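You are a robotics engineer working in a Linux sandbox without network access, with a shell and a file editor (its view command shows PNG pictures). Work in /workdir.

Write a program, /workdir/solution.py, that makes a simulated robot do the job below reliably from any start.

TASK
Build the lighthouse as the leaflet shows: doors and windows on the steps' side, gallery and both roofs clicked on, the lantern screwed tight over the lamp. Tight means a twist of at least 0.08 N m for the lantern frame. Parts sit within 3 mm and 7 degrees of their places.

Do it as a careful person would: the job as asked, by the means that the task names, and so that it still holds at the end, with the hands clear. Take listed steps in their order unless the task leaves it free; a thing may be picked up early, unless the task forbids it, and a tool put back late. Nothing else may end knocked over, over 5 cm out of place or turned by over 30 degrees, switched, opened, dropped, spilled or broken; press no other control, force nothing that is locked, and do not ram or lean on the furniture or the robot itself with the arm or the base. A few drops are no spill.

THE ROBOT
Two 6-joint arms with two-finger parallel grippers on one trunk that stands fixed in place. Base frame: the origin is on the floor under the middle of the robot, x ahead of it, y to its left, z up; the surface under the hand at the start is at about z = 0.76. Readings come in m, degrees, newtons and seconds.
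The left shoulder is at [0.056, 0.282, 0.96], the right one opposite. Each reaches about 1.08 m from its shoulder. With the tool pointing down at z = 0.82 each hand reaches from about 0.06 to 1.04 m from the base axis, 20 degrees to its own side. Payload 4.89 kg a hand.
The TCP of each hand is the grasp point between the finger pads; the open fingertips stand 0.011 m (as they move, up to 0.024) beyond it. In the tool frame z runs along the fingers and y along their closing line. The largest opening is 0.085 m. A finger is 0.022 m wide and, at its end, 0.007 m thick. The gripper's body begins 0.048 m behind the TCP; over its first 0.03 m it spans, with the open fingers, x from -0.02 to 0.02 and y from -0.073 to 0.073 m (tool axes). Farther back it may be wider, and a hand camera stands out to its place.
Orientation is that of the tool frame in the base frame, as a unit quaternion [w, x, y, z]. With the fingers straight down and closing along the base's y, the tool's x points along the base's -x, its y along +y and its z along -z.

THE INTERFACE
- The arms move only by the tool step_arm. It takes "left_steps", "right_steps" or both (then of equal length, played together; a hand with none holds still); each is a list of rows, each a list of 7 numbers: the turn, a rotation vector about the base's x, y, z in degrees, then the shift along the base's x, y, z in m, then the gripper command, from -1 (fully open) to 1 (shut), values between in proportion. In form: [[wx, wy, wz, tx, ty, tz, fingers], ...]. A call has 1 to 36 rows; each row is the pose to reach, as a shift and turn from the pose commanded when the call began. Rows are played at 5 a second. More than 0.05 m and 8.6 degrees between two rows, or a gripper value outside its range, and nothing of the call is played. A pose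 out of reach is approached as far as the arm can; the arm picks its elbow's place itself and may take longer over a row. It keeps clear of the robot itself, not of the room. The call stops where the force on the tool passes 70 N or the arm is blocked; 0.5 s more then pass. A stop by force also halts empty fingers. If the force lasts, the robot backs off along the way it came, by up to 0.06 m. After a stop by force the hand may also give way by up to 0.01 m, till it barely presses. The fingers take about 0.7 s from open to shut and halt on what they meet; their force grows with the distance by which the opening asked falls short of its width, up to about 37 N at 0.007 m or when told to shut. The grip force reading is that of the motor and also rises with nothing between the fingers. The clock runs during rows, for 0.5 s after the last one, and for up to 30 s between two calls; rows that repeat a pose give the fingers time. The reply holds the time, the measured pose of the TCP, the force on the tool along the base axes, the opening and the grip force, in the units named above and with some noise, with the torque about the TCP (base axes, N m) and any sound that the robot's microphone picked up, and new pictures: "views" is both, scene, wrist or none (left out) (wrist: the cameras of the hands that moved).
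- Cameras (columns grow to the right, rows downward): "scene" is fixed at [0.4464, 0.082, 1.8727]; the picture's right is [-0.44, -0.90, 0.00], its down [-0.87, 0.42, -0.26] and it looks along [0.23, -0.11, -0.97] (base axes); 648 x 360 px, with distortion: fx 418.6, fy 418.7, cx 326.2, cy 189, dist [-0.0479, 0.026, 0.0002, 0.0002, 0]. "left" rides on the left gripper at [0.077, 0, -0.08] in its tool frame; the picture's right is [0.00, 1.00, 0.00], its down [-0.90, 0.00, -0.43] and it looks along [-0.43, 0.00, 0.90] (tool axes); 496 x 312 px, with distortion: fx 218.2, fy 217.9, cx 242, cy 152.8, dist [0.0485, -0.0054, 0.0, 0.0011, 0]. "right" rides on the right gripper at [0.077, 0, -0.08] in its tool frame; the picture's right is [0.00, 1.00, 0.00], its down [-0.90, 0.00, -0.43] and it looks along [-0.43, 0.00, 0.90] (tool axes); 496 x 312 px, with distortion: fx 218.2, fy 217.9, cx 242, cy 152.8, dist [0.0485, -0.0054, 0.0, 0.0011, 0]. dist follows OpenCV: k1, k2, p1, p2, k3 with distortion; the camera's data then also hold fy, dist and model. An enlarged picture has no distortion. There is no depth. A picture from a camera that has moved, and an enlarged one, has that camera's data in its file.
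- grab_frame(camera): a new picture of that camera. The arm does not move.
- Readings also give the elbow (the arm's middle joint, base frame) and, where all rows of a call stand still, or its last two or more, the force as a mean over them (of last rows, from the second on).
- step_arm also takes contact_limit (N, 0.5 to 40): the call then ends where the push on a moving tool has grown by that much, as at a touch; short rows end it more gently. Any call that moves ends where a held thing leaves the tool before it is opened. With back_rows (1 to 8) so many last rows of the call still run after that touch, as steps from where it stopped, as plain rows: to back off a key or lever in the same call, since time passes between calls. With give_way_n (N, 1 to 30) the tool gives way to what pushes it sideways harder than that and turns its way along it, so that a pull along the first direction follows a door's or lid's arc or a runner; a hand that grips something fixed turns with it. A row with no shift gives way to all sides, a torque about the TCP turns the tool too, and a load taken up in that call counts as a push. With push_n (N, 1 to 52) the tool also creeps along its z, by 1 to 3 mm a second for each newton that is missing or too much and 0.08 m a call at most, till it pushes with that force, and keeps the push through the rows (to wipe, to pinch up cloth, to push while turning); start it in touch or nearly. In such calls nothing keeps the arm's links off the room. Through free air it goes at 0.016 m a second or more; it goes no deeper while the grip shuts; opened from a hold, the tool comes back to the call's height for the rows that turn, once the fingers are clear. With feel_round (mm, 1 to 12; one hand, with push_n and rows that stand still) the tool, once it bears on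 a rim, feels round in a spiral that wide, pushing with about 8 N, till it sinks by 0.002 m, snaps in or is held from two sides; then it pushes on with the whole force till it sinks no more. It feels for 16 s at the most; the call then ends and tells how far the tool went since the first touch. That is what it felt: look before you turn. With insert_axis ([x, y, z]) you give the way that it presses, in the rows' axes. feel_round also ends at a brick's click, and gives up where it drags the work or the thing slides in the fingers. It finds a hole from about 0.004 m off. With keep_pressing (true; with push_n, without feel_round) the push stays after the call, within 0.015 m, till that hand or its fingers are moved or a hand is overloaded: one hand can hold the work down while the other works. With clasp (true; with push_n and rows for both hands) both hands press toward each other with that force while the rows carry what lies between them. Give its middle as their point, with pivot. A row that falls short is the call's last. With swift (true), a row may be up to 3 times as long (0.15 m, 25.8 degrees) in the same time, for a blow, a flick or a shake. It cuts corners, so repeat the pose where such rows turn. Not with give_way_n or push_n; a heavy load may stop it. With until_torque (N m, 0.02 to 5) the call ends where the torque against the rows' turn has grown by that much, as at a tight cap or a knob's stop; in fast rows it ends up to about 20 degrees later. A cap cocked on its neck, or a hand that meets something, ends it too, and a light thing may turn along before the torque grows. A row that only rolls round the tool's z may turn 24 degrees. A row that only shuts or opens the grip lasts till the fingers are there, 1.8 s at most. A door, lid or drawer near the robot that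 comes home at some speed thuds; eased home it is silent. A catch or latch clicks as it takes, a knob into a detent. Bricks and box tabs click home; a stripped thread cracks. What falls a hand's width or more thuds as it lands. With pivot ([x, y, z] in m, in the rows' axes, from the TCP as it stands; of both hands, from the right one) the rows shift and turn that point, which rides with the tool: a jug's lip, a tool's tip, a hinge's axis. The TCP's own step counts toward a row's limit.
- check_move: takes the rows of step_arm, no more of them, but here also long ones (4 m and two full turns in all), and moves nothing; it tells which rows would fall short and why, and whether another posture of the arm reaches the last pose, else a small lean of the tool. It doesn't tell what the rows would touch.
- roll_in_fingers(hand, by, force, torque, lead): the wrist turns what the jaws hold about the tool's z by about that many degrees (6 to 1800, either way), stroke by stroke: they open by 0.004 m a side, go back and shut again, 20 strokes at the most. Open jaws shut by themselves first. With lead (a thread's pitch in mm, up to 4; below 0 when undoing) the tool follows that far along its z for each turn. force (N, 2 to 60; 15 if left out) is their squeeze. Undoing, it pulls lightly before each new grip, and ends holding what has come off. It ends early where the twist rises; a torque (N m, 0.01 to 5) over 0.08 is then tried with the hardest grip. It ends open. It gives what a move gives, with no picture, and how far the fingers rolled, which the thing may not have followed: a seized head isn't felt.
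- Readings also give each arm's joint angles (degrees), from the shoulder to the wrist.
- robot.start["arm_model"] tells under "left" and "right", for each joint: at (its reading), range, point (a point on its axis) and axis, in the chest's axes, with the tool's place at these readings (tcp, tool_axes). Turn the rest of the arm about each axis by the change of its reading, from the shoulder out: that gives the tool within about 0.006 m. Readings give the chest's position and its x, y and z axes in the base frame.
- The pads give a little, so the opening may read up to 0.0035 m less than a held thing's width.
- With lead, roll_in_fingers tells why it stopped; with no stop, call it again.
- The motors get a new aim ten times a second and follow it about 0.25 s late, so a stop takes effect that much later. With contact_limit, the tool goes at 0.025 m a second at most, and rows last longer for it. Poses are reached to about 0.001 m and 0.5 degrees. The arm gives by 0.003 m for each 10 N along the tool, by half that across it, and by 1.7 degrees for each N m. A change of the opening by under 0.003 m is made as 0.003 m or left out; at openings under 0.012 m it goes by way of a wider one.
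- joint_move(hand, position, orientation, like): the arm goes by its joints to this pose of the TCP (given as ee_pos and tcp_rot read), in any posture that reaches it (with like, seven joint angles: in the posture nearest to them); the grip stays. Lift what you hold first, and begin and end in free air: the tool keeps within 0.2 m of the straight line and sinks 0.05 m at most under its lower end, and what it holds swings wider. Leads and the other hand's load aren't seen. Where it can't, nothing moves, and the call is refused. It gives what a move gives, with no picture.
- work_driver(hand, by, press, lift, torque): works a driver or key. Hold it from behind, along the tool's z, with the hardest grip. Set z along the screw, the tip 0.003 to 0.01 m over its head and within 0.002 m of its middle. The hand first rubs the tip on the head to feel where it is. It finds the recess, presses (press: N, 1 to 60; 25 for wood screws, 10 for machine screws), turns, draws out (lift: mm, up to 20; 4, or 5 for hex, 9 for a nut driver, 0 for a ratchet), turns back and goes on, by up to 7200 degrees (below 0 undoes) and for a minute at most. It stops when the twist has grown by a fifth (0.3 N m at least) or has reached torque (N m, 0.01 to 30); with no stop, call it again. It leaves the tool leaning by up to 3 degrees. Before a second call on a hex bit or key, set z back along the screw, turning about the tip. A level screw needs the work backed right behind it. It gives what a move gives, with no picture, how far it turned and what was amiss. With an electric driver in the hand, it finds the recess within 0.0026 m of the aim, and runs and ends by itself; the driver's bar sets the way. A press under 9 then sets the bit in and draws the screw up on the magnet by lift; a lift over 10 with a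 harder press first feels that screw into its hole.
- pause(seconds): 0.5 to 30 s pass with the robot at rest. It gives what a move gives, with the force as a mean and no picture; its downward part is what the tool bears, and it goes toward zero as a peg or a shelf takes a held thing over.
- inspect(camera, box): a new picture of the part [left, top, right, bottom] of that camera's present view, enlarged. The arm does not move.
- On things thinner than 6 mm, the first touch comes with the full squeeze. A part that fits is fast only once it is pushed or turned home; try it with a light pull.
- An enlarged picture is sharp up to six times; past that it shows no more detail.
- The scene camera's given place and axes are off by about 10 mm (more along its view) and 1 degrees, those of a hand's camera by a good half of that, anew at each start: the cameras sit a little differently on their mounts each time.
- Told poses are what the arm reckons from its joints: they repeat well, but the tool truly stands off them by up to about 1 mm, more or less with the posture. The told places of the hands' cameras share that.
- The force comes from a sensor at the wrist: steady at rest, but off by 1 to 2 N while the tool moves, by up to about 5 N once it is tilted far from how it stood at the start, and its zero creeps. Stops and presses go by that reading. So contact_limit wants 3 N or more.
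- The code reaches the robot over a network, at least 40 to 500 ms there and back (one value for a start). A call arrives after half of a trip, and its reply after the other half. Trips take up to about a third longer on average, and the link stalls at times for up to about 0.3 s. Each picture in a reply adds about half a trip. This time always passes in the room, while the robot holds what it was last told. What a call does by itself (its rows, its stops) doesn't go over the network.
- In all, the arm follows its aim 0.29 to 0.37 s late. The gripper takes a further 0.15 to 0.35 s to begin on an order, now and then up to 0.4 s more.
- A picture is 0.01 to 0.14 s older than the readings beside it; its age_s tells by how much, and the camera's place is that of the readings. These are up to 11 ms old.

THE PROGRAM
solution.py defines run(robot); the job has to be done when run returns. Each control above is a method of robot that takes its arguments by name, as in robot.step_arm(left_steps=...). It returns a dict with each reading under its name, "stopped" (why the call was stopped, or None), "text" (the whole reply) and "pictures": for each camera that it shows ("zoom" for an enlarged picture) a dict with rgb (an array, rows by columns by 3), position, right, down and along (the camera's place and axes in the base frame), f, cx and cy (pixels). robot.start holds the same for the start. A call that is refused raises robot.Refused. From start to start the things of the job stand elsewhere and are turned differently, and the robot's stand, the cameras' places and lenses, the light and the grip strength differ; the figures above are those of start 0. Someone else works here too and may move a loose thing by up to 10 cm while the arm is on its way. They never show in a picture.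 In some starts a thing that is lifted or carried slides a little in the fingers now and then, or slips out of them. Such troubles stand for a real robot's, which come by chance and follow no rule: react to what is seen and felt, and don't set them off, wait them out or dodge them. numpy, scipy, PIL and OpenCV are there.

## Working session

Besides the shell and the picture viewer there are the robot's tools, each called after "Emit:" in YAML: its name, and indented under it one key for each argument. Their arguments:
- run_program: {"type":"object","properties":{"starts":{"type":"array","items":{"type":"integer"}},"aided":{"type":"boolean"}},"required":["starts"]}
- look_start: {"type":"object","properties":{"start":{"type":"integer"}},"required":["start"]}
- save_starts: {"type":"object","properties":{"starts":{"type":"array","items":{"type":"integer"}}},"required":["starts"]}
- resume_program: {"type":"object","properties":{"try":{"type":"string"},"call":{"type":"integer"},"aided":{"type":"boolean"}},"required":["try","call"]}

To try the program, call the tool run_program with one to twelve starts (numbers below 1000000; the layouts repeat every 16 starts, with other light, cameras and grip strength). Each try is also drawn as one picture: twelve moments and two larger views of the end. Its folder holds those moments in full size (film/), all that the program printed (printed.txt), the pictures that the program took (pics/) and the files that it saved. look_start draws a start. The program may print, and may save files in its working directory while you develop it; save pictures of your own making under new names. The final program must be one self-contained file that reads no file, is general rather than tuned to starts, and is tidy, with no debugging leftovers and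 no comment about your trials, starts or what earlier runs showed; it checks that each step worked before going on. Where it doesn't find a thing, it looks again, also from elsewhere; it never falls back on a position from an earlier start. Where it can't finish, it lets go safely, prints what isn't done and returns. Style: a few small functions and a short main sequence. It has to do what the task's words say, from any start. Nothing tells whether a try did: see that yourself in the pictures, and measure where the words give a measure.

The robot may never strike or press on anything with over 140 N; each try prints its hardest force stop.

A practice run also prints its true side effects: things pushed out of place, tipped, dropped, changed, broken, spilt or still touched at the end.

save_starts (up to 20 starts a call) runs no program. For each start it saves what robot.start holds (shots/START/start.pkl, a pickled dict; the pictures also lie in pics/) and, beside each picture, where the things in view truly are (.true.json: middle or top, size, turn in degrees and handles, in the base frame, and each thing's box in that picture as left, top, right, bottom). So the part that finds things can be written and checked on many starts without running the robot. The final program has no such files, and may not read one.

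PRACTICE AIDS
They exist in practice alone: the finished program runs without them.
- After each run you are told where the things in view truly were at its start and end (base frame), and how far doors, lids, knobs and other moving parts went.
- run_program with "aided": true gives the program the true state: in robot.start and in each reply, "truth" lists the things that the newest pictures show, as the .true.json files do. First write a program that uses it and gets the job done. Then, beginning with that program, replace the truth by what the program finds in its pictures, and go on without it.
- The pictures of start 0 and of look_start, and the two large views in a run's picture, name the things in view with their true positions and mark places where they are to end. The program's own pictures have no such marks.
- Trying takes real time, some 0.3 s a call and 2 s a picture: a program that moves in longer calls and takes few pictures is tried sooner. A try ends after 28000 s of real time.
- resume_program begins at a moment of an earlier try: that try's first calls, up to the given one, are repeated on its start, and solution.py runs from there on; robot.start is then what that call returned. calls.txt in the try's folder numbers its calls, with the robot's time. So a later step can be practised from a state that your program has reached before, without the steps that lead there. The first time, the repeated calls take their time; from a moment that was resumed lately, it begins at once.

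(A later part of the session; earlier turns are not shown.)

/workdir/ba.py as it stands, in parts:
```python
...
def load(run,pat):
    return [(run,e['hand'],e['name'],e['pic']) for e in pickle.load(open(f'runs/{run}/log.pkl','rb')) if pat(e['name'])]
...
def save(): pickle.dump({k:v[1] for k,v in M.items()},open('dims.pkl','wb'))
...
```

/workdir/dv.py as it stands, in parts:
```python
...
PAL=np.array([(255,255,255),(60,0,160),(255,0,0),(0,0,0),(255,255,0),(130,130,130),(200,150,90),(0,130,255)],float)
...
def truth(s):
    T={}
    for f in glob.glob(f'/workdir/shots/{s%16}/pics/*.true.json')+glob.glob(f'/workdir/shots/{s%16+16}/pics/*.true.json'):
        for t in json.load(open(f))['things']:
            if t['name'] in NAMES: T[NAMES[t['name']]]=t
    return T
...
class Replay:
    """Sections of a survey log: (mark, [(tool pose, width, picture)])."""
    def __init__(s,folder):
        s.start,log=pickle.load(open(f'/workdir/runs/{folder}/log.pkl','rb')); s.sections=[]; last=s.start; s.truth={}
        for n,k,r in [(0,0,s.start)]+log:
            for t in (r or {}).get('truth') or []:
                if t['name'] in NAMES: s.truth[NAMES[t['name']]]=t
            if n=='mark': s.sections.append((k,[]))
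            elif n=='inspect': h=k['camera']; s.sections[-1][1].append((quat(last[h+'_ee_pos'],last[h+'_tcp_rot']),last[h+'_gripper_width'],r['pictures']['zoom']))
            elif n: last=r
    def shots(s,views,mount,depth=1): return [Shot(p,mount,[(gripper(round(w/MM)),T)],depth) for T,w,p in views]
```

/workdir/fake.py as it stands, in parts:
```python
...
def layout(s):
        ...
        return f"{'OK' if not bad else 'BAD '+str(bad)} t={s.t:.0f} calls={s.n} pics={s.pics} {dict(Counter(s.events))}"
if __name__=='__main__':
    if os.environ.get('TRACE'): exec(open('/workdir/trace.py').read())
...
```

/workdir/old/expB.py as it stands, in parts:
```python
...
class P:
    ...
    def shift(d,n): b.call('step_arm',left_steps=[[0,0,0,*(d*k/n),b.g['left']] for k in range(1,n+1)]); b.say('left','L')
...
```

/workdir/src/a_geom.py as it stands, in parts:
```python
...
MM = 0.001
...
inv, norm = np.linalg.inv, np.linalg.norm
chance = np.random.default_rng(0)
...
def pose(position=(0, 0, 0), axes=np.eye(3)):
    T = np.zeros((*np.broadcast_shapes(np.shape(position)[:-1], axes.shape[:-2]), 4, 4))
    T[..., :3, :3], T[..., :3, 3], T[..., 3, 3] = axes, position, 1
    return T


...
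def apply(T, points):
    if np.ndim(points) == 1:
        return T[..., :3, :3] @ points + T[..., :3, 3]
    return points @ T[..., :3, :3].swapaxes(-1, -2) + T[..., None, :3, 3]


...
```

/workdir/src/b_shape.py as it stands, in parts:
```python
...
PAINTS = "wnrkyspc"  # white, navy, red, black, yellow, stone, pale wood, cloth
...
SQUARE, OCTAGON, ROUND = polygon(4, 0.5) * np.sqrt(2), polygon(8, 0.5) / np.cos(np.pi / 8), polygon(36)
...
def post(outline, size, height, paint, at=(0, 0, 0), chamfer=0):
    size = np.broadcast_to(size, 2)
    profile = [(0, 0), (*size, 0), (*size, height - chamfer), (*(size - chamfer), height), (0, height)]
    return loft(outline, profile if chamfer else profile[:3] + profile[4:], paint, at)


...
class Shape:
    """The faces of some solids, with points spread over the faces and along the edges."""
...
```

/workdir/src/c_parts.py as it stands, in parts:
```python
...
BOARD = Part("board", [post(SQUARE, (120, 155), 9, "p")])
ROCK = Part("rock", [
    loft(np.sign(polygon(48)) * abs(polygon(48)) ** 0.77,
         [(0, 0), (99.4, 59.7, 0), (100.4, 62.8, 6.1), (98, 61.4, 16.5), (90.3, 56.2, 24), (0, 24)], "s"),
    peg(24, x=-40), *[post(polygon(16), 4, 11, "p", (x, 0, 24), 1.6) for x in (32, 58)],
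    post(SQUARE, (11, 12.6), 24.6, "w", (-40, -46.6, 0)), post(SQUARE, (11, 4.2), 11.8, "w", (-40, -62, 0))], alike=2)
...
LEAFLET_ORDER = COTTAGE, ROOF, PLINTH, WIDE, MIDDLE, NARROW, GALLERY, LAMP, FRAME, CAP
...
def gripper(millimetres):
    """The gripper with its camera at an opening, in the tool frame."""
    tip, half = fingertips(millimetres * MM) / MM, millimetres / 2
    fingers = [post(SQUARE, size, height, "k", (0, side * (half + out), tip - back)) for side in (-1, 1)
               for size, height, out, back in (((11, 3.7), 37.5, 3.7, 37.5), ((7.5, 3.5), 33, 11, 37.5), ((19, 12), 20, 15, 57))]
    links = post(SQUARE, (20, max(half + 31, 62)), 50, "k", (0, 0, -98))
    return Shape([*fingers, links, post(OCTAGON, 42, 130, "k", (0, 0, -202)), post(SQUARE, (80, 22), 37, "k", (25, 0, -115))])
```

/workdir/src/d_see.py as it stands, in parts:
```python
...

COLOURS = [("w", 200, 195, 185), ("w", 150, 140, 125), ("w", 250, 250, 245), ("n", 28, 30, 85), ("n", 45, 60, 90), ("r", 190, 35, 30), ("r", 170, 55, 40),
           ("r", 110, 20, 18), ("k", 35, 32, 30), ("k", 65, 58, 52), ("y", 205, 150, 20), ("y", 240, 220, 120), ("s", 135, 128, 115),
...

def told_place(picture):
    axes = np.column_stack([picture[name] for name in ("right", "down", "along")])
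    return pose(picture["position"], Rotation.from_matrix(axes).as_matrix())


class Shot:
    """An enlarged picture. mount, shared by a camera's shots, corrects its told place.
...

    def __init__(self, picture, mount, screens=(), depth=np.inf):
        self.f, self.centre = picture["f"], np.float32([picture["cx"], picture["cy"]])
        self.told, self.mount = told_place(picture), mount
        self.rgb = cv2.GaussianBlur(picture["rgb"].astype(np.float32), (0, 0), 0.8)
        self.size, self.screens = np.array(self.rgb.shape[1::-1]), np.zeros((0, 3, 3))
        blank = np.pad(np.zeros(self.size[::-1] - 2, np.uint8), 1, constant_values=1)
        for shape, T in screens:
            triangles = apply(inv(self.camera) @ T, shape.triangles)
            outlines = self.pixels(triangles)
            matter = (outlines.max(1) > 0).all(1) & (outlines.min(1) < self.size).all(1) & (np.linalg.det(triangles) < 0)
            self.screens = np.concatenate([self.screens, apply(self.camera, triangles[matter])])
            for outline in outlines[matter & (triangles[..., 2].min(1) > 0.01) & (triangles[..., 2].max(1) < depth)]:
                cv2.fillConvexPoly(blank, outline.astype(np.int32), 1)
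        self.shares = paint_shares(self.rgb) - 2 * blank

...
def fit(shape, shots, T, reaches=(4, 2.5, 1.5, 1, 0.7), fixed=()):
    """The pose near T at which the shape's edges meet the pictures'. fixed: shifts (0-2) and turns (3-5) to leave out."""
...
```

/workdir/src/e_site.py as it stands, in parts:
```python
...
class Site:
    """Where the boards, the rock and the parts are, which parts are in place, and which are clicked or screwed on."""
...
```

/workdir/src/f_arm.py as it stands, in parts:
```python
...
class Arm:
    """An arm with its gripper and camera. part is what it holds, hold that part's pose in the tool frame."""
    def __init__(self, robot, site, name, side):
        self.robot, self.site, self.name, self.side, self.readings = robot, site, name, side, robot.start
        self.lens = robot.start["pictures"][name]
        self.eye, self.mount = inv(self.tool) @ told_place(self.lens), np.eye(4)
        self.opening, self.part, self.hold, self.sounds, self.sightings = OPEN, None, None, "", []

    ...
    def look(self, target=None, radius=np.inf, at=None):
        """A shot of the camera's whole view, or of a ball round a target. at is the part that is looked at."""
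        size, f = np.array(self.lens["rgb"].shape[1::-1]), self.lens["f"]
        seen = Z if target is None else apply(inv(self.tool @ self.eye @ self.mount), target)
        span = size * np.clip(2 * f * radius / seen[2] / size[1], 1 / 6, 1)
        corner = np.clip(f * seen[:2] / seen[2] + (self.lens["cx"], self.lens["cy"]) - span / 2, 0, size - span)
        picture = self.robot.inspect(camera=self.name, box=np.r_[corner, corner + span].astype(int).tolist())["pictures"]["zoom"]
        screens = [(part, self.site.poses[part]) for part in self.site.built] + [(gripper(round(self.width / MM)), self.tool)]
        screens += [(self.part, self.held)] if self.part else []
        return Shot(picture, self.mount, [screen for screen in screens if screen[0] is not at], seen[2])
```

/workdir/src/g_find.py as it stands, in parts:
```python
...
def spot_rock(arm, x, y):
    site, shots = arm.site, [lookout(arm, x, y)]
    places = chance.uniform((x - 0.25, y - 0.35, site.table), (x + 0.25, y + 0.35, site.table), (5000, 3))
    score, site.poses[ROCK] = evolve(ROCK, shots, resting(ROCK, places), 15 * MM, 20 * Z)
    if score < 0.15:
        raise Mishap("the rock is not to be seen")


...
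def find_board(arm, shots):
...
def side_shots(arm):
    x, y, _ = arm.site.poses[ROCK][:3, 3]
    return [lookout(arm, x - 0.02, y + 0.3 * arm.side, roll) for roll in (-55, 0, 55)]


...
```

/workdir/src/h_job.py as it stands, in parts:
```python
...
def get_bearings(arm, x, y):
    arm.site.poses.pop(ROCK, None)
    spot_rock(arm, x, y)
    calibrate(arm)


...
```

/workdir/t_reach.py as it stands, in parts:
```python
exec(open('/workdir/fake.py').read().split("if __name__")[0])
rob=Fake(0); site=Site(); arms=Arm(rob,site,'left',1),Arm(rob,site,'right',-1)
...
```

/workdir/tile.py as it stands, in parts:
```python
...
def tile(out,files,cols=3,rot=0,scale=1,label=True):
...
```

View /workdir/v/a.png

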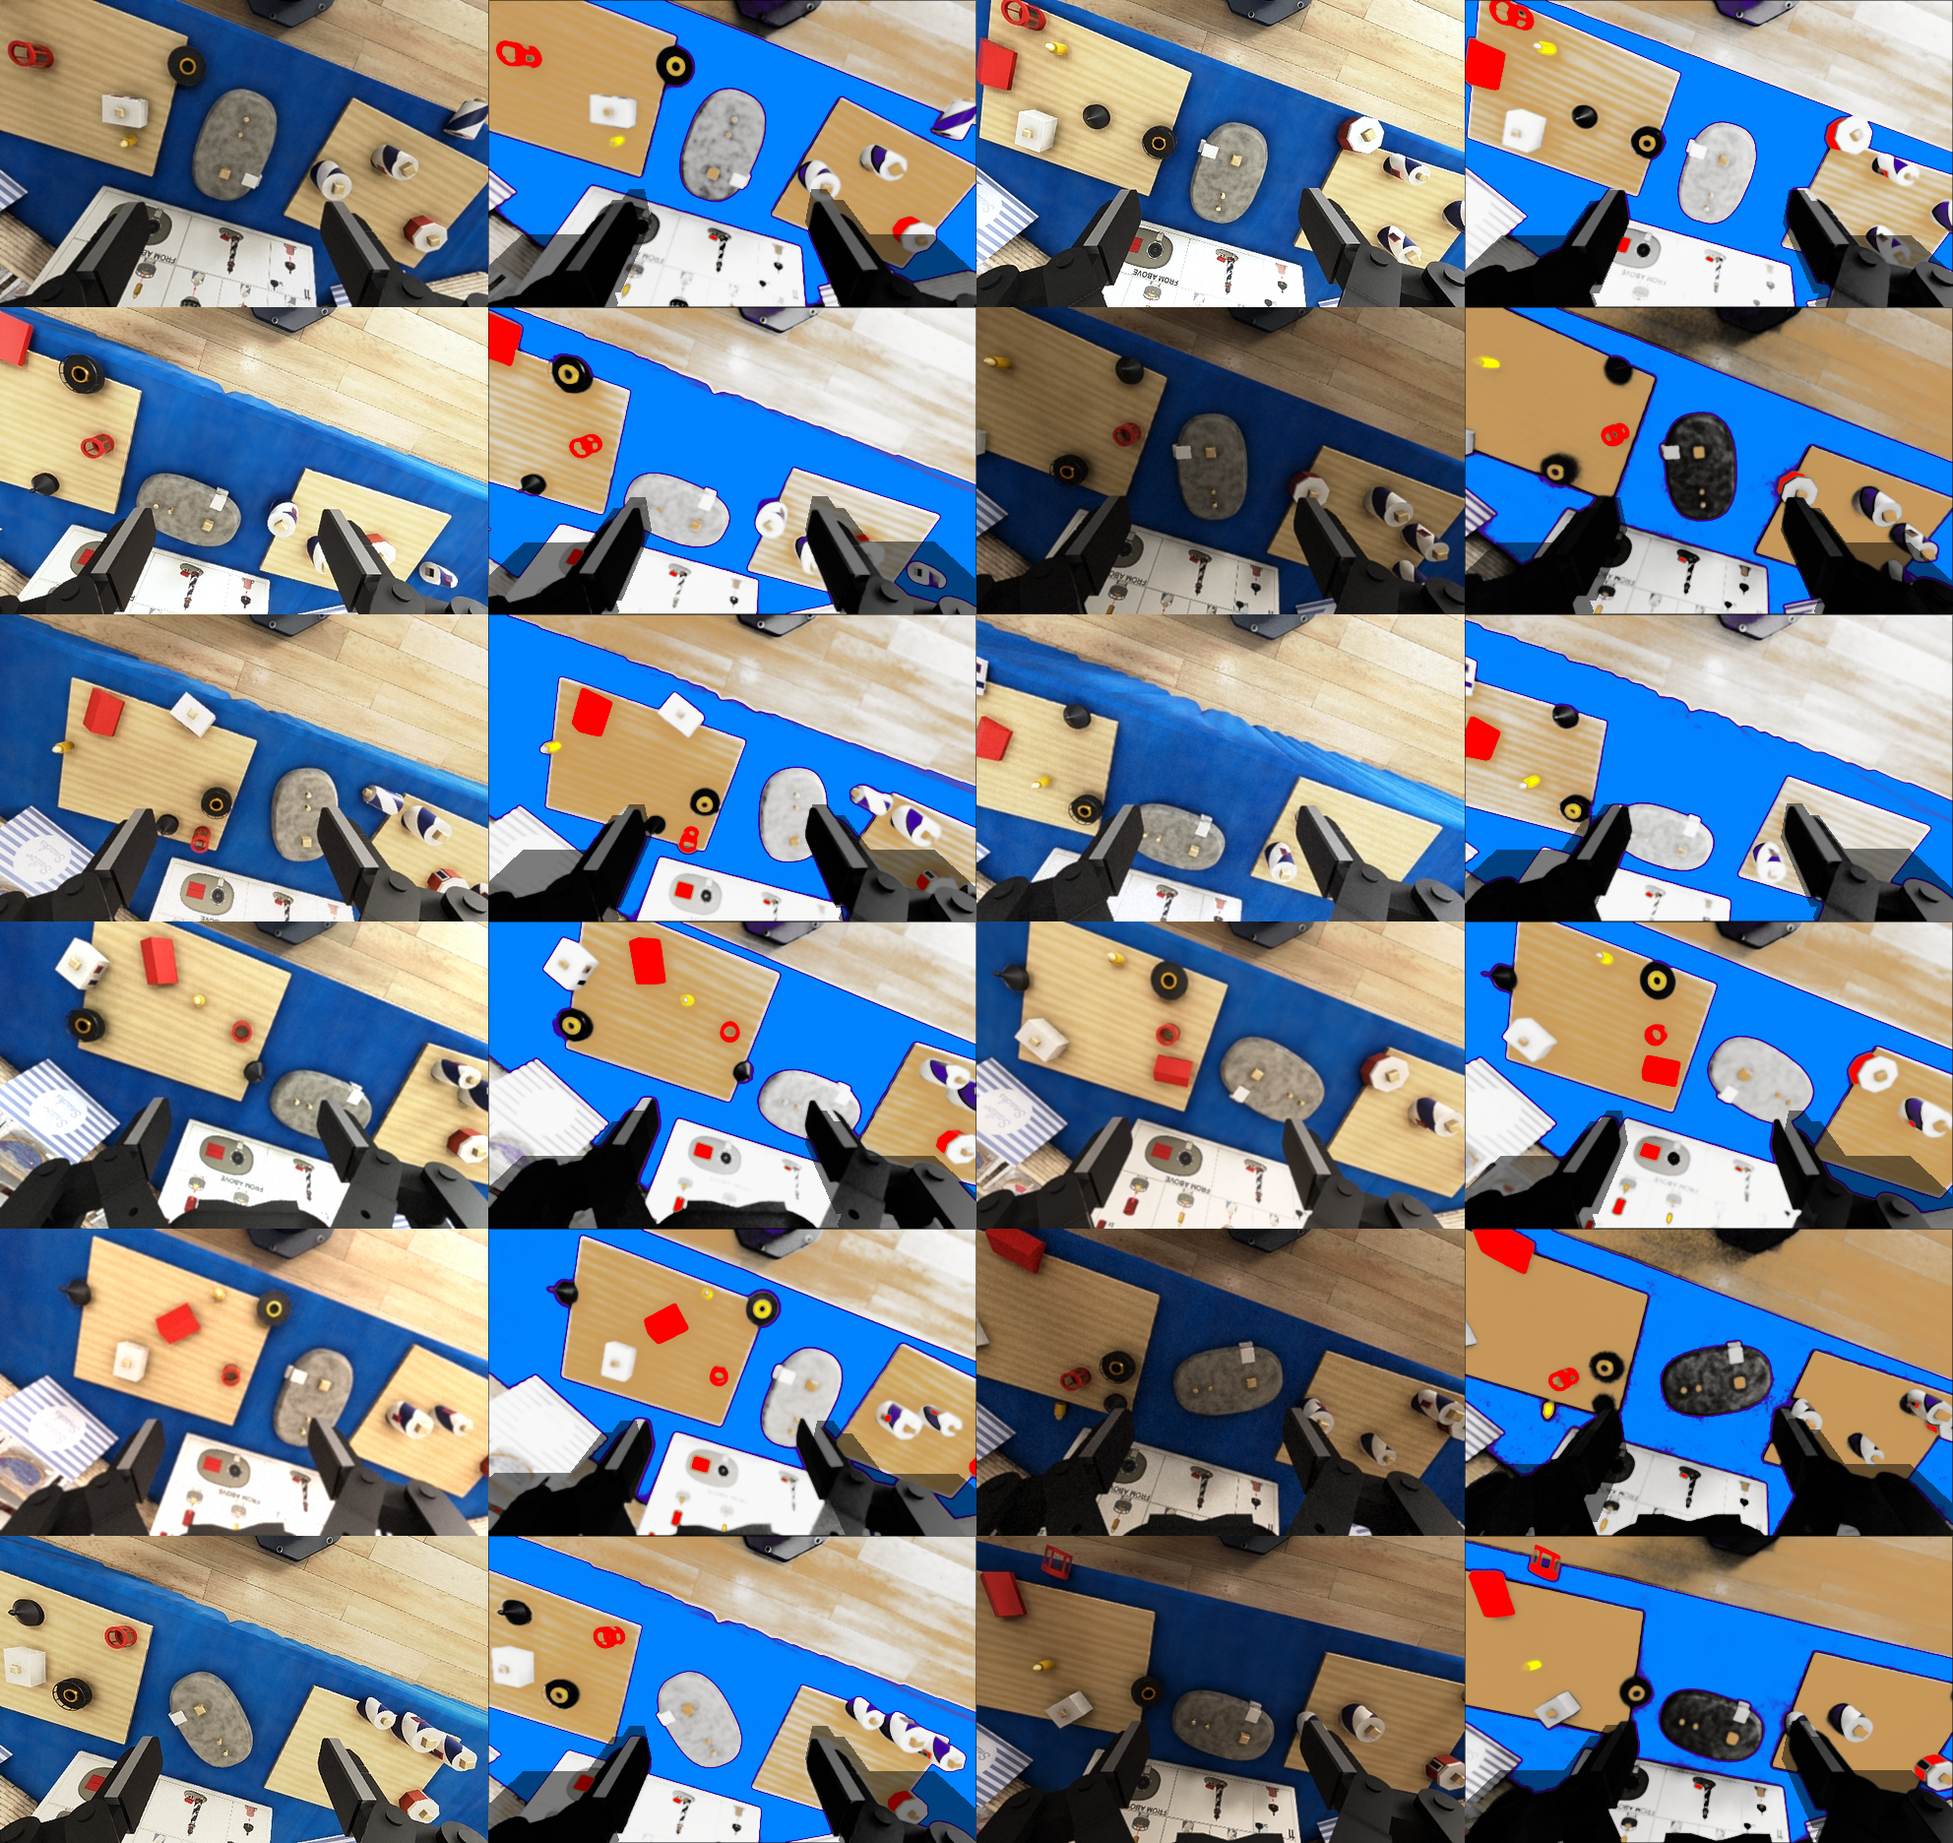

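```bash
cd /workdir && export OMP_NUM_THREADS=1 OPENBLAS_NUM_THREADS=1 && cat > t_lab.py <<'E'
exec(open('/workdir/fake.py').read().split("if __name__")[0])
def labels(items,C,f,cx,cy,W,H):
    zb=np.zeros((H,W),np.float32); im=np.zeros((H,W),np.uint8)+99; ob=im.copy()
    for k,(shape,T) in enumerate(items):
        tri=apply(inv(C)@T,shape.triangles); col=np.tile(shape.paint,2)
        pix=tri[...,:2]*f/np.maximum(tri[...,2:],1e-3)+(cx,cy); behind=(tri[...,2]<.005)
        ok=(np.linalg.det(tri)<-1e-13)&~behind.all(1)&(behind.any(1)|((pix.max(1)>0).all(1)&(pix.min(1)<(W,H)).all(1)))
        if shape.radius>.12 and shape.paint[0]==3: ok&=~behind.any(1)
        for M,p,b,c in zip(inv(tri[ok].swapaxes(1,2)),pix[ok],behind[ok].any(1),col[ok]):
            x0,y0=(0,0) if b else np.clip(p.min(0),0,(W,H)).astype(int); x1,y1=(W,H) if b else np.clip(p.max(0)+2,0,(W,H)).astype(int)
            u=(np.arange(x0,x1,dtype=np.float32)-np.float32(cx))/np.float32(f); v=(np.arange(y0,y1,dtype=np.float32)[:,None]-np.float32(cy))/np.float32(f); M=M.astype(np.float32)
            w=[M[i,0]*u+(M[i,1]*v+M[i,2]) for i in range(3)]; d=w[0]+w[1]+w[2]
            m=(w[0]>=0)&(w[1]>=0)&(w[2]>=0)&(d>zb[y0:y1,x0:x1]); zb[y0:y1,x0:x1][m]=d[m]; im[y0:y1,x0:x1][m]=c; ob[y0:y1,x0:x1][m]=k
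    return im,ob
CL=Shape([post(SQUARE,(120,330),1,'c')])
out=[]
for s in (17,18,19,20,22,23,24,25,26,29,30,31):
    R=Replay(f'011_start{s}'); boards,P=layout(s)
    for i,(m,v) in enumerate(R.sections):
        if m[0]!='side': continue
        h,mount,rock=m[1:]; P[ROCK]=rock; Q=dict(P)
        secs=[R.sections[i-1],(m,v)]+[x for x in R.sections if x[0][0]=='examine' and x[0][1]==h]
        allshots=[sh for mm,vv in secs[1:] for sh in R.shots(vv,mount)]
        for p in LEAFLET_ORDER:
            if p in R.truth: Q[p]=fit(p,allshots,P[p],(3,2,1.5,1))
        for mm,vv in secs:
            for j,(T,w,pic) in enumerate(vv):
                H,W=pic['rgb'].shape[:2]
                items=[(CL,pose([np.mean([B[0,3] for B in boards]),rock[1,3],.759])),*[(BOARD,B) for B in boards],*Q.items(),(gripper(round(w/MM)),T)]
                lab,ob=labels(items,told_place(pic)@mount,pic['f'],pic['cx'],pic['cy'],W,H)
                k=np.ones((3,3) if pic['f']<300 else (7,7),np.uint8); lab[cv2.erode(lab,k)!=cv2.dilate(lab,k)]=99
                lab[cv2.dilate(np.uint8(ob==len(items)-1),np.ones((15,15),np.uint8))>0]=99
                rgb=cv2.GaussianBlur(pic['rgb'].astype(np.float32),(0,0),.8); names=np.array([getattr(sh,'name','x') for sh,_ in items]+['x']*100)
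                D={}
                for c in range(8):
                    idx=np.flatnonzero(lab==c)
                    if len(idx)>15: idx=chance.choice(idx,min(300,len(idx)),False); D[PAINTS[c]]=(rgb.reshape(-1,3)[idx],names[ob.ravel()[idx]],(lab==c).mean())
                out.append(dict(s=s,h=h,kind=mm[0],j=j,D=D,f=pic['f'],small=rgb[::8,::8].copy()))
pickle.dump(out,open('labelled.pkl','wb'))
for o in out:
    if o['s'] in (19,20) and o['h']=='left' or o['s']==29: print(o['s'],o['h'],o['kind'],o['j'],' '.join(f"{c}{np.median(v[0],0).astype(int)}" for c,v in o['D'].items() if c in 'wpcs'))
E
time python t_lab.py
```

```text
19 left calib 0 w[208 206 194] s[129 124 111] p[201 178 128] c[ 14  62 129]
19 left calib 1 w[229 234 231] s[145 140 126] p[205 183 133] c[ 18  78 154]
19 left calib 2 w[237 241 239] s[148 143 128] p[231 220 167] c[ 20  87 167]
19 left calib 3 w[231 229 221] s[153 149 134] p[234 216 159] c[ 21  82 161]
19 left calib 4 w[215 221 219] s[140 136 122] p[204 191 140] c[ 17  80 155]
19 left calib 5 w[231 228 219] s[141 135 120] p[231 215 159] c[ 15  67 137]
19 left side 0 w[203 204 199] s[134 129 117] p[195 181 133] c[ 16  61 124]
19 left side 1 w[235 235 225] s[155 150 136] p[226 205 149] c[ 19  79 157]
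19 left side 2 w[176 170 156] s[103  98  87] p[160 136  95] c[ 9 43 96]
19 left examine 0 w[203 202 195] p[196 179 132] c[ 17  72 145]
19 left examine 1 w[228 228 218] s[162 158 145] p[214 192 139] c[ 21  73 145]
19 left examine 2 w[227 229 222] s[149 145 132] p[228 220 176] c[ 20  79 155]
19 left examine 0 w[247 245 242] p[247 237 185]
19 left examine 1 w[226 211 218] p[226 213 160]
19 left examine 2 w[209 203 190] p[219 212 172]
20 left calib 0 w[147 152 144] s[72 74 67] p[129 114  79] c[ 6 33 75]
20 left calib 1 w[153 158 154] s[67 69 62] p[127 113  82] c[ 5 31 73]
20 left calib 2 w[152 157 152] s[66 67 61] p[127 112  76] c[ 5 30 71]
20 left calib 3 w[149 154 148] s[64 65 59] p[128 112  77] c[ 5 28 66]
20 left calib 4 w[147 152 148] s[64 65 59] p[110  96  66] c[ 4 28 67]
20 left calib 5 w[127 130 122] s[55 56 51] p[114 100  68] c[ 3 24 57]
20 left side 0 w[163 168 160] s[82 84 77] p[141 124  87] c[ 8 37 85]
20 left side 1 w[151 156 148] s[77 80 73] p[128 112  78] c[ 6 35 83]
20 left side 2 w[140 144 137] s[73 75 68] p[118 103  71] c[ 5 31 74]
20 left examine 0 w[111 111 103] p[112  99  72]
20 left examine 1 w[132 133 121] p[113  98  66]
20 left examine 2 w[136 137 128] p[129 114  80] c[ 8 36 85]
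20 left examine 0 w[141 146 140] p[123 109  77] c[ 6 33 79]
20 left examine 1 w[128 130 120] p[110  96  66]
20 left examine 2 w[122 122 116] p[115 101  71] c[ 7 35 82]
29 left calib 0 w[154 139 120] s[88 78 65] p[151 117  75] c[ 8 31 68]
29 left calib 1 w[183 167 151] s[84 74 61] p[128  98  61] c[ 7 33 72]
29 left calib 2 w[169 155 140] s[75 66 55] p[128  99  62] c[ 7 31 68]
29 left calib 3 w[137 124 110] s[70 61 50] p[135 104  64] c[ 6 30 65]
29 left calib 4 w[175 159 143] s[78 69 57] p[134 103  67] c[ 6 28 62]
29 left calib 5 w[151 136 119] s[69 60 50] p[129 100  64] c[ 6 27 59]
29 left side 0 w[163 147 129] s[90 80 67] p[144 112  73] c[ 7 32 71]
29 left side 1 w[176 160 141] s[100  90  76] p[157 122  78] c[10 42 87]
29 left side 2 w[159 144 127] s[87 78 65] p[135 105  67] c[ 6 31 68]
29 left examine 0 w[150 133 118] s[93 83 70] p[140 109  70] c[ 7 29 62]
29 left examine 1 w[148 130 111] s[86 76 64] p[127  99  62] c[ 7 26 58]
29 left examine 2 w[151 135 119] s[75 67 56] p[140 111  74] c[ 6 26 60]
29 left examine 0 w[173 157 139] p[141 108  67]
29 left examine 1 w[148 133 114] p[120  89  55]
29 left examine 2 w[145 131 114] p[97 73 45]
real	1m1.125s
user	1m0.801s
sys	0m0.300s
```

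```bash
cd /workdir && export OMP_NUM_THREADS=1 OPENBLAS_NUM_THREADS=1 && cat > t2.py <<'E'
exec(open('/workdir/dv.py').read())
out=pickle.load(open('labelled.pkl','rb'))
cams=sorted({(o['s'],o['h']) for o in out})
for cam in cams:
    O=[o for o in out if (o['s'],o['h'])==cam]
    med={c:np.median([np.median(o['D'][c][0],0) for o in O if c in o['D']],0) for c in 'pcsw'}
    st=Replay(f'011_start{cam[0]}').start['pictures'][cam[1]]['rgb']
    px=cv2.GaussianBlur(st.astype(np.float32),(0,0),1)[::4,::4].reshape(-1,3); w=np.log(px[:,0]+12)-np.log(px[:,2]+12)
    cl=np.median(px[w<-.9],0); wd=np.median(px[(w>.3)&(w<.8)&(px[:,1]>cl[2]*.8)],0)
    print(cam,' '.join(f'{c}{v.astype(int)}' for c,v in med.items()),'|',med['s']/med['p'],'| start',wd/med['p'],cl[1:]/med['c'][1:])
E
python t2.py
```

```text
(17, 'left') p[172 146  98] c[ 9 43 93] s[104  98  86] w[169 161 147] | [0.6  0.67 0.87] | start [0.85 0.84 0.86] [0.96 0.97]
(17, 'right') p[149 124  86] c[ 8 44 95] s[102  96  84] w[181 175 162] | [0.68 0.77 0.97] | start [0.92 0.92 0.91] [0.75 0.79]
(18, 'left') p[250 222 157] c[ 22  92 172] s[182 175 153] w[254 253 252] | [0.73 0.79 0.97] | start [0.77 0.73 0.72] [0.65 0.7 ]
(18, 'right') p[229 215 164] c[ 22  92 177] s[169 164 149] w[239 242 241] | [0.74 0.76 0.91] | start [0.86 0.79 0.78] [0.75 0.79]
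(19, 'left') p[219 205 149] c[ 17  76 149] s[145 140 126] w[227 228 219] | [0.66 0.69 0.85] | start [0.84 0.79 0.82] [0.88 0.9 ]
(19, 'right') p[222 197 141] c[ 16  71 141] s[144 137 122] w[232 233 227] | [0.65 0.7  0.87] | start [0.9  0.87 0.89] [0.98 0.98]
(20, 'left') p[123 109  76] c[ 5 32 75] s[67 69 62] w[141 146 140] | [0.54 0.63 0.82] | start [1.01 1.   1.  ] [1.18 1.18]
(22, 'left') p[239 212 157] c[ 21  75 143] s[183 165 145] w[243 234 226] | [0.76 0.78 0.92] | start [0.88 0.81 0.79] [0.87 0.91]
(22, 'right') p[230 201 146] c[ 23  85 155] s[168 155 136] w[238 233 227] | [0.73 0.77 0.93] | start [0.9  0.87 0.89] [0.84 0.88]
(23, 'left') p[211 191 140] c[ 20  77 152] s[153 152 136] w[225 229 221] | [0.73 0.8  0.97] | start [0.97 0.95 0.95] [1.   0.99]
(23, 'right') p[205 179 133] c[ 15  75 151] s[136 130 118] w[224 223 222] | [0.66 0.72 0.89] | start [1.01 0.99 1.07] [1.2  1.17]
(24, 'left') p[208 179 126] c[ 17  70 134] s[122 112 103] w[218 209 196] | [0.59 0.63 0.82] | start [0.71 0.67 0.63] [0.51 0.56]
(24, 'right') p[228 206 151] c[ 19  79 154] s[154 150 133] w[249 249 241] | [0.68 0.73 0.88] | start [0.98 0.96 0.95] [0.81 0.85]
(25, 'left') p[205 197 152] c[ 16  67 132] s[141 135 120] w[206 208 203] | [0.69 0.69 0.79] | start [0.83 0.73 0.67] [0.72 0.77]
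(25, 'right') p[237 212 156] c[ 25  85 158] s[176 159 140] w[243 234 222] | [0.74 0.75 0.9 ] | start [0.76 0.69 0.64] [0.53 0.6 ]
(26, 'left') p[221 195 141] c[ 18  73 140] s[159 144 128] w[229 221 215] | [0.72 0.74 0.91] | start [0.74 0.67 0.63] [0.56 0.63]
(26, 'right') p[252 217 158] c[ 24  82 153] s[186 165 144] w[253 244 229] | [0.74 0.76 0.91] | start [0.88 0.82 0.81] [0.82 0.86]
(29, 'left') p[135 104  67] c[ 7 30 67] s[85 75 63] w[154 139 120] | [0.63 0.72 0.94] | start [1.01 1.02 1.08] [1.12 1.1 ]
(30, 'left') p[218 196 145] c[ 20  75 146] s[158 147 132] w[224 216 209] | [0.72 0.75 0.91] | start [0.92 0.88 0.9 ] [1.   0.99]
(30, 'right') p[221 200 144] c[ 20  80 147] s[162 152 132] w[224 215 201] | [0.73 0.76 0.92] | start [0.88 0.81 0.82] [0.81 0.85]
```

```bash
cd /workdir && export OMP_NUM_THREADS=1 OPENBLAS_NUM_THREADS=1 && cat > t3.py <<'E'
exec(open('/workdir/dv.py').read())
out=pickle.load(open('labelled.pkl','rb'))
def lg(rgb): rgb=np.asarray(rgb,np.float32); return np.log((rgb+10)/(320-rgb))
def wood(small):
    L=lg(small).reshape(-1,3); w=L[:,0]-L[:,2]
    return np.median(L[(w>.55)&(w<1.3)],0)
cams=sorted({(o['s'],o['h']) for o in out})
F={c:[] for c in PAINTS}
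for cam in cams:
    O=[o for o in out if (o['s'],o['h'])==cam]
    W=np.median([wood(o['small']) for o in O if o['kind']=='side'],0)
    true=np.median([np.median(lg(o['D']['p'][0]),0) for o in O if 'p' in o['D']],0)
    print(cam,W-true,wood(O[0]['small'])-true)
    for o in O:
        for c,(v,n,_) in o['D'].items(): F[c].append(lg(v[:60])-W)
F={c:np.concatenate(v) for c,v in F.items()}
pickle.dump(F,open('feat.pkl','wb'))
im=np.full((700,1400,3),90,np.uint8)
pts=[(c,f) for c,v in F.items() for f in v[chance.choice(len(v),2500)]]; chance.shuffle(order:=np.arange(len(pts)))
for i in order:
    c,f=pts[i]; col=PAL[PAINTS.index(c)].tolist() if c!='s' else (0,200,0)
    cv2.circle(im,(int(300+(f[0]-f[1])*150),int(450-(f[2]-f[1])*150)),1,col,-1); cv2.circle(im,(int(1000+(f[2]-f[0])*110),int(220-f.mean()*140)),1,col,-1)
Image.fromarray(im).save('v/a.png')
E
python t3.py
```

```text
(17, 'left') [0.02 0.   0.13] [-0.35 -0.33 -0.27]
(17, 'right') [-0.15 -0.11 -0.05] [0.41 0.36 0.32]
(18, 'left') [-0.29 -0.19 -0.03] [-0.75 -0.69 -0.47]
(18, 'right') [-0.06 -0.06  0.01] [-0.04 -0.12 -0.1 ]
(19, 'left') [-0.51 -0.59 -0.37] [-0.49 -0.59 -0.4 ]
(19, 'right') [-0.03  0.02  0.09] [0.15 0.25 0.3 ]
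(20, 'left') [0.06 0.04 0.06] [0.04 0.02 0.01]
(22, 'left') [-0.37 -0.39 -0.27] [-0.74 -0.75 -0.56]
(22, 'right') [-0.3  -0.22 -0.13] [-0.16 -0.09 -0.01]
(23, 'left') [-0.12 -0.06  0.01] [-0.04 -0.06  0.01]
(23, 'right') [-0.01  0.03  0.12] [0.28 0.35 0.39]
(24, 'left') [-0.05 -0.08  0.  ] [-0.44 -0.46 -0.39]
(24, 'right') [-0.15 -0.04  0.02] [0.1  0.02 0.01]
(25, 'left') [-0.2  -0.42 -0.36] [-0.7  -0.9  -0.86]
(25, 'right') [-0.06 -0.04  0.05] [-0.21 -0.27 -0.23]
(26, 'left') [-0.44 -0.48 -0.32] [-0.74 -0.79 -0.65]
(26, 'right') [-0.15 -0.1   0.  ] [-0.01  0.05  0.1 ]
(29, 'left') [0.14 0.12 0.2 ] [-0.02 -0.01  0.01]
(30, 'left') [-0.18 -0.27 -0.16] [-0.34 -0.42 -0.33]
(30, 'right') [-0.07 -0.14 -0.05] [-0.09 -0.09 -0.01]
```

View /workdir/v/a.png

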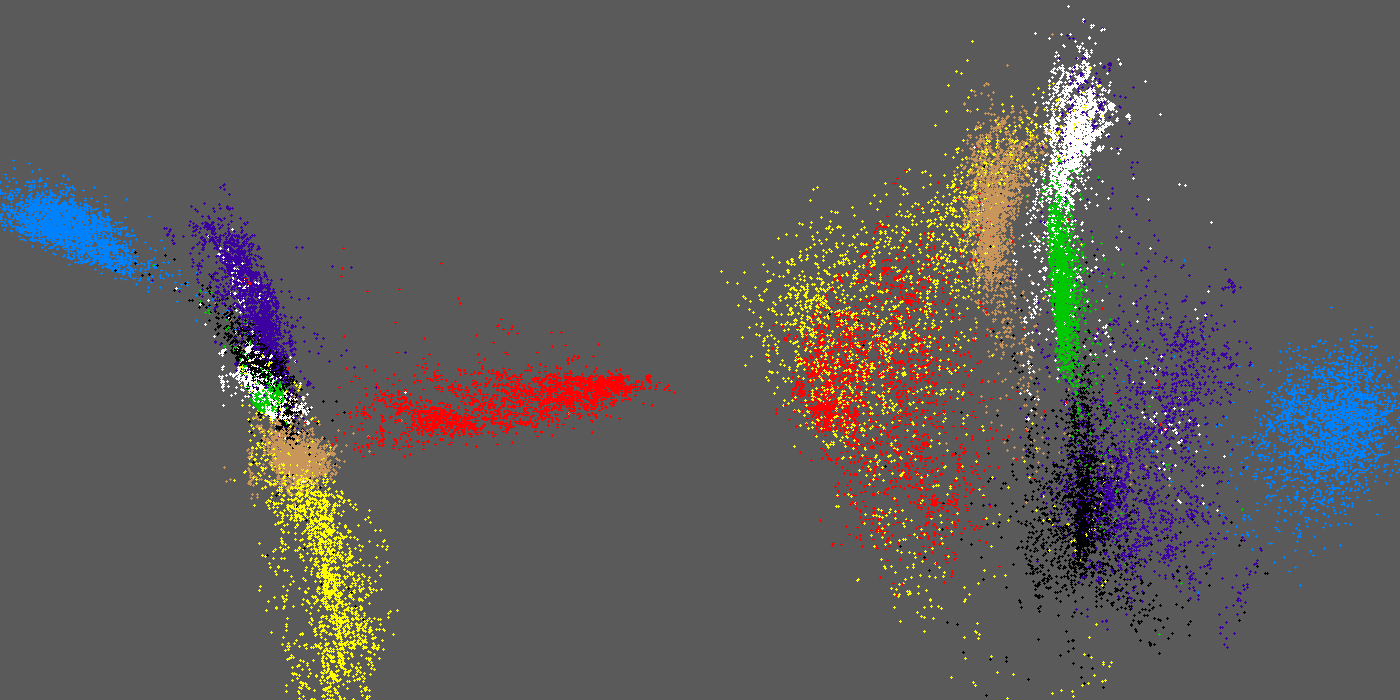

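```bash
cd /workdir && export OMP_NUM_THREADS=1 OPENBLAS_NUM_THREADS=1 && cat > t4.py <<'E'
exec(open('/workdir/dv.py').read())
from scipy.optimize import minimize
from scipy.cluster.vq import kmeans2
F=pickle.load(open('feat.pkl','rb'))
def lg(rgb): rgb=np.asarray(rgb,float); return np.log((rgb+10)/(320-rgb))
REF=lg([190,165,120])
def ch(L): return np.stack([(L[...,0]-L[...,1]),(L[...,2]-L[...,1]),L.mean(-1)],-1)
K=dict(w=3,n=2,r=2,k=2,y=2,s=1,p=2,c=1); wt=dict(w=1.2,n=.8,r=1,k=1,y=.6,s=.6,p=2,c=1.5)
Xs=[];ys=[]
for c,v in F.items():
    v=ch(v[chance.choice(len(v),3000)]+REF)+chance.normal(size=(3000,3))*(.03,.03,.12); Xs.append(v); ys+=[PAINTS.index(c)]*3000
Xa=np.concatenate(Xs); ys=np.array(ys); W=np.array([wt[PAINTS[y]] for y in ys]); W/=W.sum()
init=dict(w=[(235,235,230),(190,185,175),(150,138,115)],n=[(28,30,70),(70,75,115)],r=[(190,40,35),(120,50,40)],k=[(32,32,30),(55,50,45)],y=[(170,120,20),(220,185,80)],s=[(125,120,108)],p=[(205,180,130),(140,115,78)],c=[(15,62,125)])
cls=np.array([PAINTS.index(c) for c in init for _ in init[c]]); P0=ch(lg([q for c in init for q in init[c]])); M=np.eye(8)[cls]
def shares(P,sc):
    d=(Xa[:,None]-P)/sc; q=1+(d**2).sum(-1)/4; return d,q,q**-3.
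def loss(x):
    P=x[:-3].reshape(-1,3); sc=np.exp(x[-3:]); d,q,k=shares(P,sc); mine=cls==ys[:,None]; a=(k*mine).sum(1); b=k.sum(1); p=a/b
    L=-(W*np.log(p+.05)).sum()+.004*(((P-P0)/(.15,.15,.4))**2).sum()
    gk=(-W/(p+.05))[:,None]*(mine/b[:,None]-(a/b**2)[:,None]); gq=gk*-3*k/q; gd=gq[...,None]*d/2
    return L,np.r_[((-gd/sc).sum(0)+.008*(P-P0)/np.array((.15,.15,.4))**2).ravel(),(-gd*d).sum((0,1))]
r=minimize(loss,np.r_[P0.ravel(),np.log([.1,.1,.3])],jac=True,method='L-BFGS-B',bounds=[(None,None)]*P0.size+[(np.log(.1),None),(np.log(.1),None),(np.log(.3),None)])
P=r.x[:-3].reshape(-1,3); sc=np.exp(r.x[-3:]); print(sc)
g=P[:,2]-(P[:,0]+P[:,1])/3; L=np.c_[g+P[:,0],g,g+P[:,1]]; rgb=(320*np.exp(L)-10)/(1+np.exp(L))
print([(PAINTS[c],*v.round().astype(int).tolist()) for c,v in zip(cls,rgb)])
k=shares(P,sc)[2]@M; k/=k.sum(1,keepdims=True)
for i,c in enumerate(PAINTS): print(c,k[ys==i].mean(0))
E
python t4.py
```

```text
[0.1  0.1  0.31]
[('w', 234, 234, 230), ('w', 198, 194, 186), ('w', 163, 139, 122), ('n', 29, 30, 70), ('n', 60, 59, 83), ('r', 190, 40, 35), ('r', 120, 51, 40), ('k', 29, 32, 28), ('k', 47, 45, 38), ('y', 169, 119, 20), ('y', 208, 174, 79), ('s', 128, 121, 107), ('p', 208, 187, 140), ('p', 145, 119, 82), ('c', 15, 61, 122)]
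w [0.84 0.03 0.   0.01 0.   0.09 0.03 0.  ]
n [0.1  0.66 0.   0.2  0.   0.02 0.01 0.  ]
r [0.01 0.   0.97 0.   0.   0.   0.01 0.  ]
k [0.01 0.05 0.   0.86 0.   0.03 0.03 0.  ]
y [0.04 0.   0.01 0.04 0.71 0.01 0.19 0.  ]
s [0.24 0.01 0.   0.07 0.   0.65 0.03 0.  ]
p [0.04 0.   0.   0.01 0.01 0.01 0.92 0.  ]
c [0.   0.01 0.   0.   0.   0.   0.   0.98]
```

```bash
cd /workdir && export OMP_NUM_THREADS=1 OPENBLAS_NUM_THREADS=1 && python - <<'E'
p='src/d_see.py'; s=open(p).read()
a=s.index('COLOURS ='); b=s.index('def told_place')
s=s[:a]+'''WOOD = 190, 165, 120  # how the boards look in the light in which the paints look like this:
COLOURS = [("w", 234, 234, 230), ("w", 198, 194, 186), ("w", 160, 141, 123), ("n", 29, 30, 70), ("n", 60, 59, 85),
           ("r", 190, 40, 35), ("r", 120, 51, 40), ("k", 29, 32, 28), ("k", 47, 45, 38), ("y", 169, 119, 20),
           ("y", 208, 174, 79), ("s", 128, 121, 107), ("p", 208, 187, 140), ("p", 145, 119, 82), ("c", 15, 61, 122)]


def tones(rgb):
    """Colours on a scale on which a change of light is a shift."""
    rgb = np.asarray(rgb, np.float32)
    return np.log((rgb + 10) / (320 - rgb))


def wood_tone(rgb):
    pixels = tones(rgb[::4, ::4]).reshape(-1, 3)
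    woody = pixels[abs(pixels[:, 0] - pixels[:, 2] - 0.92) < 0.38]
    return np.median(np.r_[woody, [tones(WOOD)]], 0)


def paint_shares(rgb, wood):
    """For each paint, how likely each pixel is to show it, in a light that gives wood this tone."""
    contrasts = np.float32([[10, 0, 1.1], [-10, -10, 1.1], [0, 10, 1.1]])
    features = (tones(rgb) - wood + tones(WOOD)) @ contrasts
    shares = np.zeros((len(PAINTS), *rgb.shape[:2]), np.float32)
    for paint, *colour in COLOURS:
        shares[PAINTS.index(paint)] += (1 + ((features - tones(colour) @ contrasts) ** 2).sum(-1) / 4) ** -3
    return shares / shares.sum(0)


'''+s[b:]
s=s.replace("def __init__(self, picture, mount, screens=(), depth=np.inf):","def __init__(self, picture, mount, wood, screens=(), depth=np.inf):").replace("paint_shares(self.rgb) -","paint_shares(self.rgb, wood) -")
open(p,'w').write(s)
p='src/f_arm.py'; s=open(p).read()
s=s.replace("        return Shot(picture, self.mount, [screen","        self.woods += [wood_tone(picture[\"rgb\"])] if radius > 1 else []\n        return Shot(picture, self.mount, np.mean(self.woods, 0), [screen")
s=s.replace("self.eye, self.mount = inv(self.tool) @ told_place(self.lens), np.eye(4)","self.eye, self.mount, self.woods = inv(self.tool) @ told_place(self.lens), np.eye(4), []")
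open(p,'w').write(s)
p='dv.py'; s=open(p).read()
s=s.replace("def shots(s,views,mount,depth=1): return [Shot(p,mount,[","def shots(s,views,mount,wood,depth=1): return [Shot(p,mount,wood,[")
open(p,'w').write(s)
E
cat > t_off.py <<'E'
# offline replay of survey logs through the real functions
exec(open('/workdir/dv.py').read())
exec(open('/workdir/trace.py').read())
queue=[]; seen=[]
def view(arm,shape,target,radius,*a):
    T,w,p=queue.pop(0); arm.readings=dict(arm.readings); n=arm.name
    arm.readings[n+'_ee_pos']=T[:3,3]; arm.readings[n+'_tcp_rot']=np.roll(Rotation.from_matrix(T[:3,:3]).as_quat(),1); arm.readings[n+'_gripper_width']=w
    arm.robot.inspect=lambda **k: dict(pictures=dict(zoom=p)); seen.append(arm.look(target,radius,shape)); return seen[-1]
class Rob: pass
def survey(s,run='011'):
    R=Replay(f'{run}_start{s}'); rob=Rob(); rob.start=R.start; site=Site(); arms={n:Arm(rob,site,n,k) for n,k in (('left',1),('right',-1))}; side={}
    for m,v in R.sections:
        queue[:]=v; arm=arms[m[1]]
        try:
            if m[0]=='calib' and len(v)==6: get_bearings(arm,.7,0)
            elif m[0]=='calib': spot_rock(arm,.7,0); print('spot',site.poses[ROCK][:3,3],R.truth[ROCK]['centre'])
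            elif m[0]=='side': side[m[1]]=side_shots(arm); site.boards.append(find_board(arm,side[m[1]]))
        except Mishap as e: print('FAIL',m[:2],e)
    return R,site,arms,side
if __name__=='__main__':
    for s in sys.argv[1:]:
        print('==',s); R,site,arms,side=survey(int(s))
        pickle.dump((site.table,site.boards,site.poses.get(ROCK),{n:(a.mount,a.woods) for n,a in arms.items()}),open(f'/workdir/runs/011_start{s}/cal.pkl','wb'))
E
(python t_off.py 17 18 19 20 22 23 > o1.txt 2>&1 & python t_off.py 24 25 26 29 30 31 > o2.txt 2>&1; wait); cat o1.txt o2.txt
```

```text
== 17
  #0 calibrate left [637.8 -29.1 759.4] yaw 178.7 tilt 0.0 mount [ -0.33   6.56 -13.01] [-0.29  1.05 -0.4 ] [0.57 0.4 ]
  #0 find_board [626.1 270.3 759.4] yaw 175.1 tilt 0.0
  #0 calibrate right [637.4 -29.  760.6] yaw 178.3 tilt 0.0 mount [1.5  0.27 7.13] [0.88 0.42 0.09] [0.5  0.34]
  #0 find_board [ 615.1 -305.2  760.6] yaw 0.1 tilt 0.0
== 18
  #0 calibrate left [684.7  14.7 759.9] yaw 1.1 tilt 0.0 mount [ 8.69  1.53 11.18] [-0.45  0.53 -0.06] [0.49 0.24]
  #0 find_board [664.  349.5 759.9] yaw 1.7 tilt 0.0
  #0 calibrate right [684.1  15.1 760.2] yaw 1.1 tilt 0.0 mount [-1.19  3.   -1.54] [ 0.33 -0.    0.58] [0.57 0.4 ]
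  #0 find_board [ 645.8 -262.3  760.2] yaw 176.8 tilt 0.0
== 19
  #0 calibrate left [775.2 -69.2 758.7] yaw -95.7 tilt 0.0 mount [2.05 1.07 4.93] [-0.4   0.02  0.03] [0.55 0.36]
  #0 find_board [736.9 260.8 758.7] yaw -178.8 tilt 0.0
  #0 calibrate right [774.1 -70.9 760.5] yaw -95.6 tilt 0.0 mount [ 0.8  -3.18  2.21] [-0.37  0.34 -0.21] [0.51 0.33]
  #0 find_board [ 709.7 -360.8  760.5] yaw 179.8 tilt 0.0
== 20
  #0 calibrate left [668.5 -15.4 759.6] yaw 23.3 tilt 0.0 mount [-0.43 -5.58  3.98] [ 0.07 -0.03  0.2 ] [0.59 0.41]
  #0 find_board [681.4 305.6 759.6] yaw 179.8 tilt 0.0
  #0 calibrate FAILED the views of the rock do not agree [0.1  0.18]
FAIL ('calib', 'right') the views of the rock do not agree
== 22
  #0 calibrate left [706.3 137.8 760. ] yaw -157.3 tilt 0.0 mount [-3.18  1.4  -0.3 ] [-1.27  0.12  0.04] [0.29 0.5 ]
  #0 find_board [728.1 446.8 760. ] yaw -3.8 tilt 0.0
  #0 calibrate right [705.7 137.7 760.6] yaw -156.9 tilt 0.0 mount [-0.32  0.18  1.26] [-0.5   0.65 -0.31] [0.54 0.35]
  #0 find_board [ 714.4 -155.6  760.6] yaw -179.4 tilt 0.0
== 23
  #0 calibrate left [819.1 -46.6 760.4] yaw -94.1 tilt 0.0 mount [ 4.07 -2.13 -8.08] [0.48 0.12 0.84] [0.54 0.37]
  #0 find_board [738.1 287.7 760.4] yaw -1.2 tilt 0.0
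  #0 calibrate right [818.8 -47.2 760.8] yaw -93.9 tilt 0.0 mount [ 0.6   0.66 -5.23] [-0.13 -0.66  0.88] [0.26 0.48]
  #0 find_board [ 756.8 -359.   760.8] yaw -179.0 tilt 0.0
== 24
  #0 calibrate left [667.4 151.5 760.2] yaw -92.9 tilt 0.0 mount [-2.5  -1.32  0.2 ] [-0.47 -0.55  0.6 ] [0.52 0.35]
  #0 find_board [599.5 436.2 760.2] yaw 2.8 tilt 0.0
  #0 calibrate right [667.7 151.8 760.3] yaw -92.2 tilt 0.0 mount [ -2.75   6.46 -10.87] [-0.55 -0.06 -0.6 ] [0.33 0.51]
  #0 find_board [ 590.  -153.9  760.3] yaw -179.8 tilt 0.0
== 25
  #0 calibrate left [622.8  84.8 759.5] yaw 77.5 tilt 0.0 mount [0.68 0.43 6.81] [ 0.45 -0.23 -0.45] [0.42 0.26]
  #0 find_board [615.5 404.6 759.5] yaw 0.0 tilt 0.0
  #0 calibrate right [622.3  84.7 760.9] yaw 77.1 tilt 0.0 mount [ 6.71 -2.06 -7.5 ] [ 0.05 -0.56 -0.13] [0.52 0.36]
  #0 find_board [ 614.9 -205.8  760.9] yaw 179.9 tilt 0.0
== 26
  #0 calibrate left [633.3 127.2 759.8] yaw 2.1 tilt 0.0 mount [ -1.84  -3.36 -11.37] [0.05 0.68 0.04] [0.42 0.15]
  #0 find_board [604.9 403.9 759.8] yaw -4.2 tilt 0.0
  #0 calibrate right [634.4 127.6 762. ] yaw 1.1 tilt 0.0 mount [  2.42  -0.47 -21.8 ] [-0.02  0.32  1.12] [0.45 0.32]
  #0 find_board [ 616.1 -154.3  762. ] yaw -1.0 tilt 0.0
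== 29
  #0 calibrate left [647.    6.8 759.4] yaw -61.9 tilt 0.0 mount [ 0.1  -1.66 11.88] [ 0.3  -0.26 -0.13] [0.58 0.42]
  #0 find_board [650.3 309.4 759.4] yaw -177.9 tilt 0.0
spot [0.64 0.   0.75] [0.646, 0.005, 0.778]
== 30
  #0 calibrate left [727.1 -48.7 759.7] yaw 45.5 tilt 0.0 mount [ 5.68 -1.1  12.17] [0.01 0.18 0.55] [0.37 0.55]
  #0 find_board [715.4 253.6 759.7] yaw -0.4 tilt 0.0
  #0 calibrate right [727.3 -48.2 760.5] yaw 45.7 tilt 0.0 mount [ 1.05 -5.42 -2.59] [-0.53 -0.53 -0.4 ] [0.38 0.58]
  #0 find_board [ 715.  -352.2  760.5] yaw 179.9 tilt 0.0
== 31
spot [0.72 0.01 0.76] [0.722, 0.009, 0.778]
spot [0.72 0.02 0.75] [0.722, 0.009, 0.778]
```

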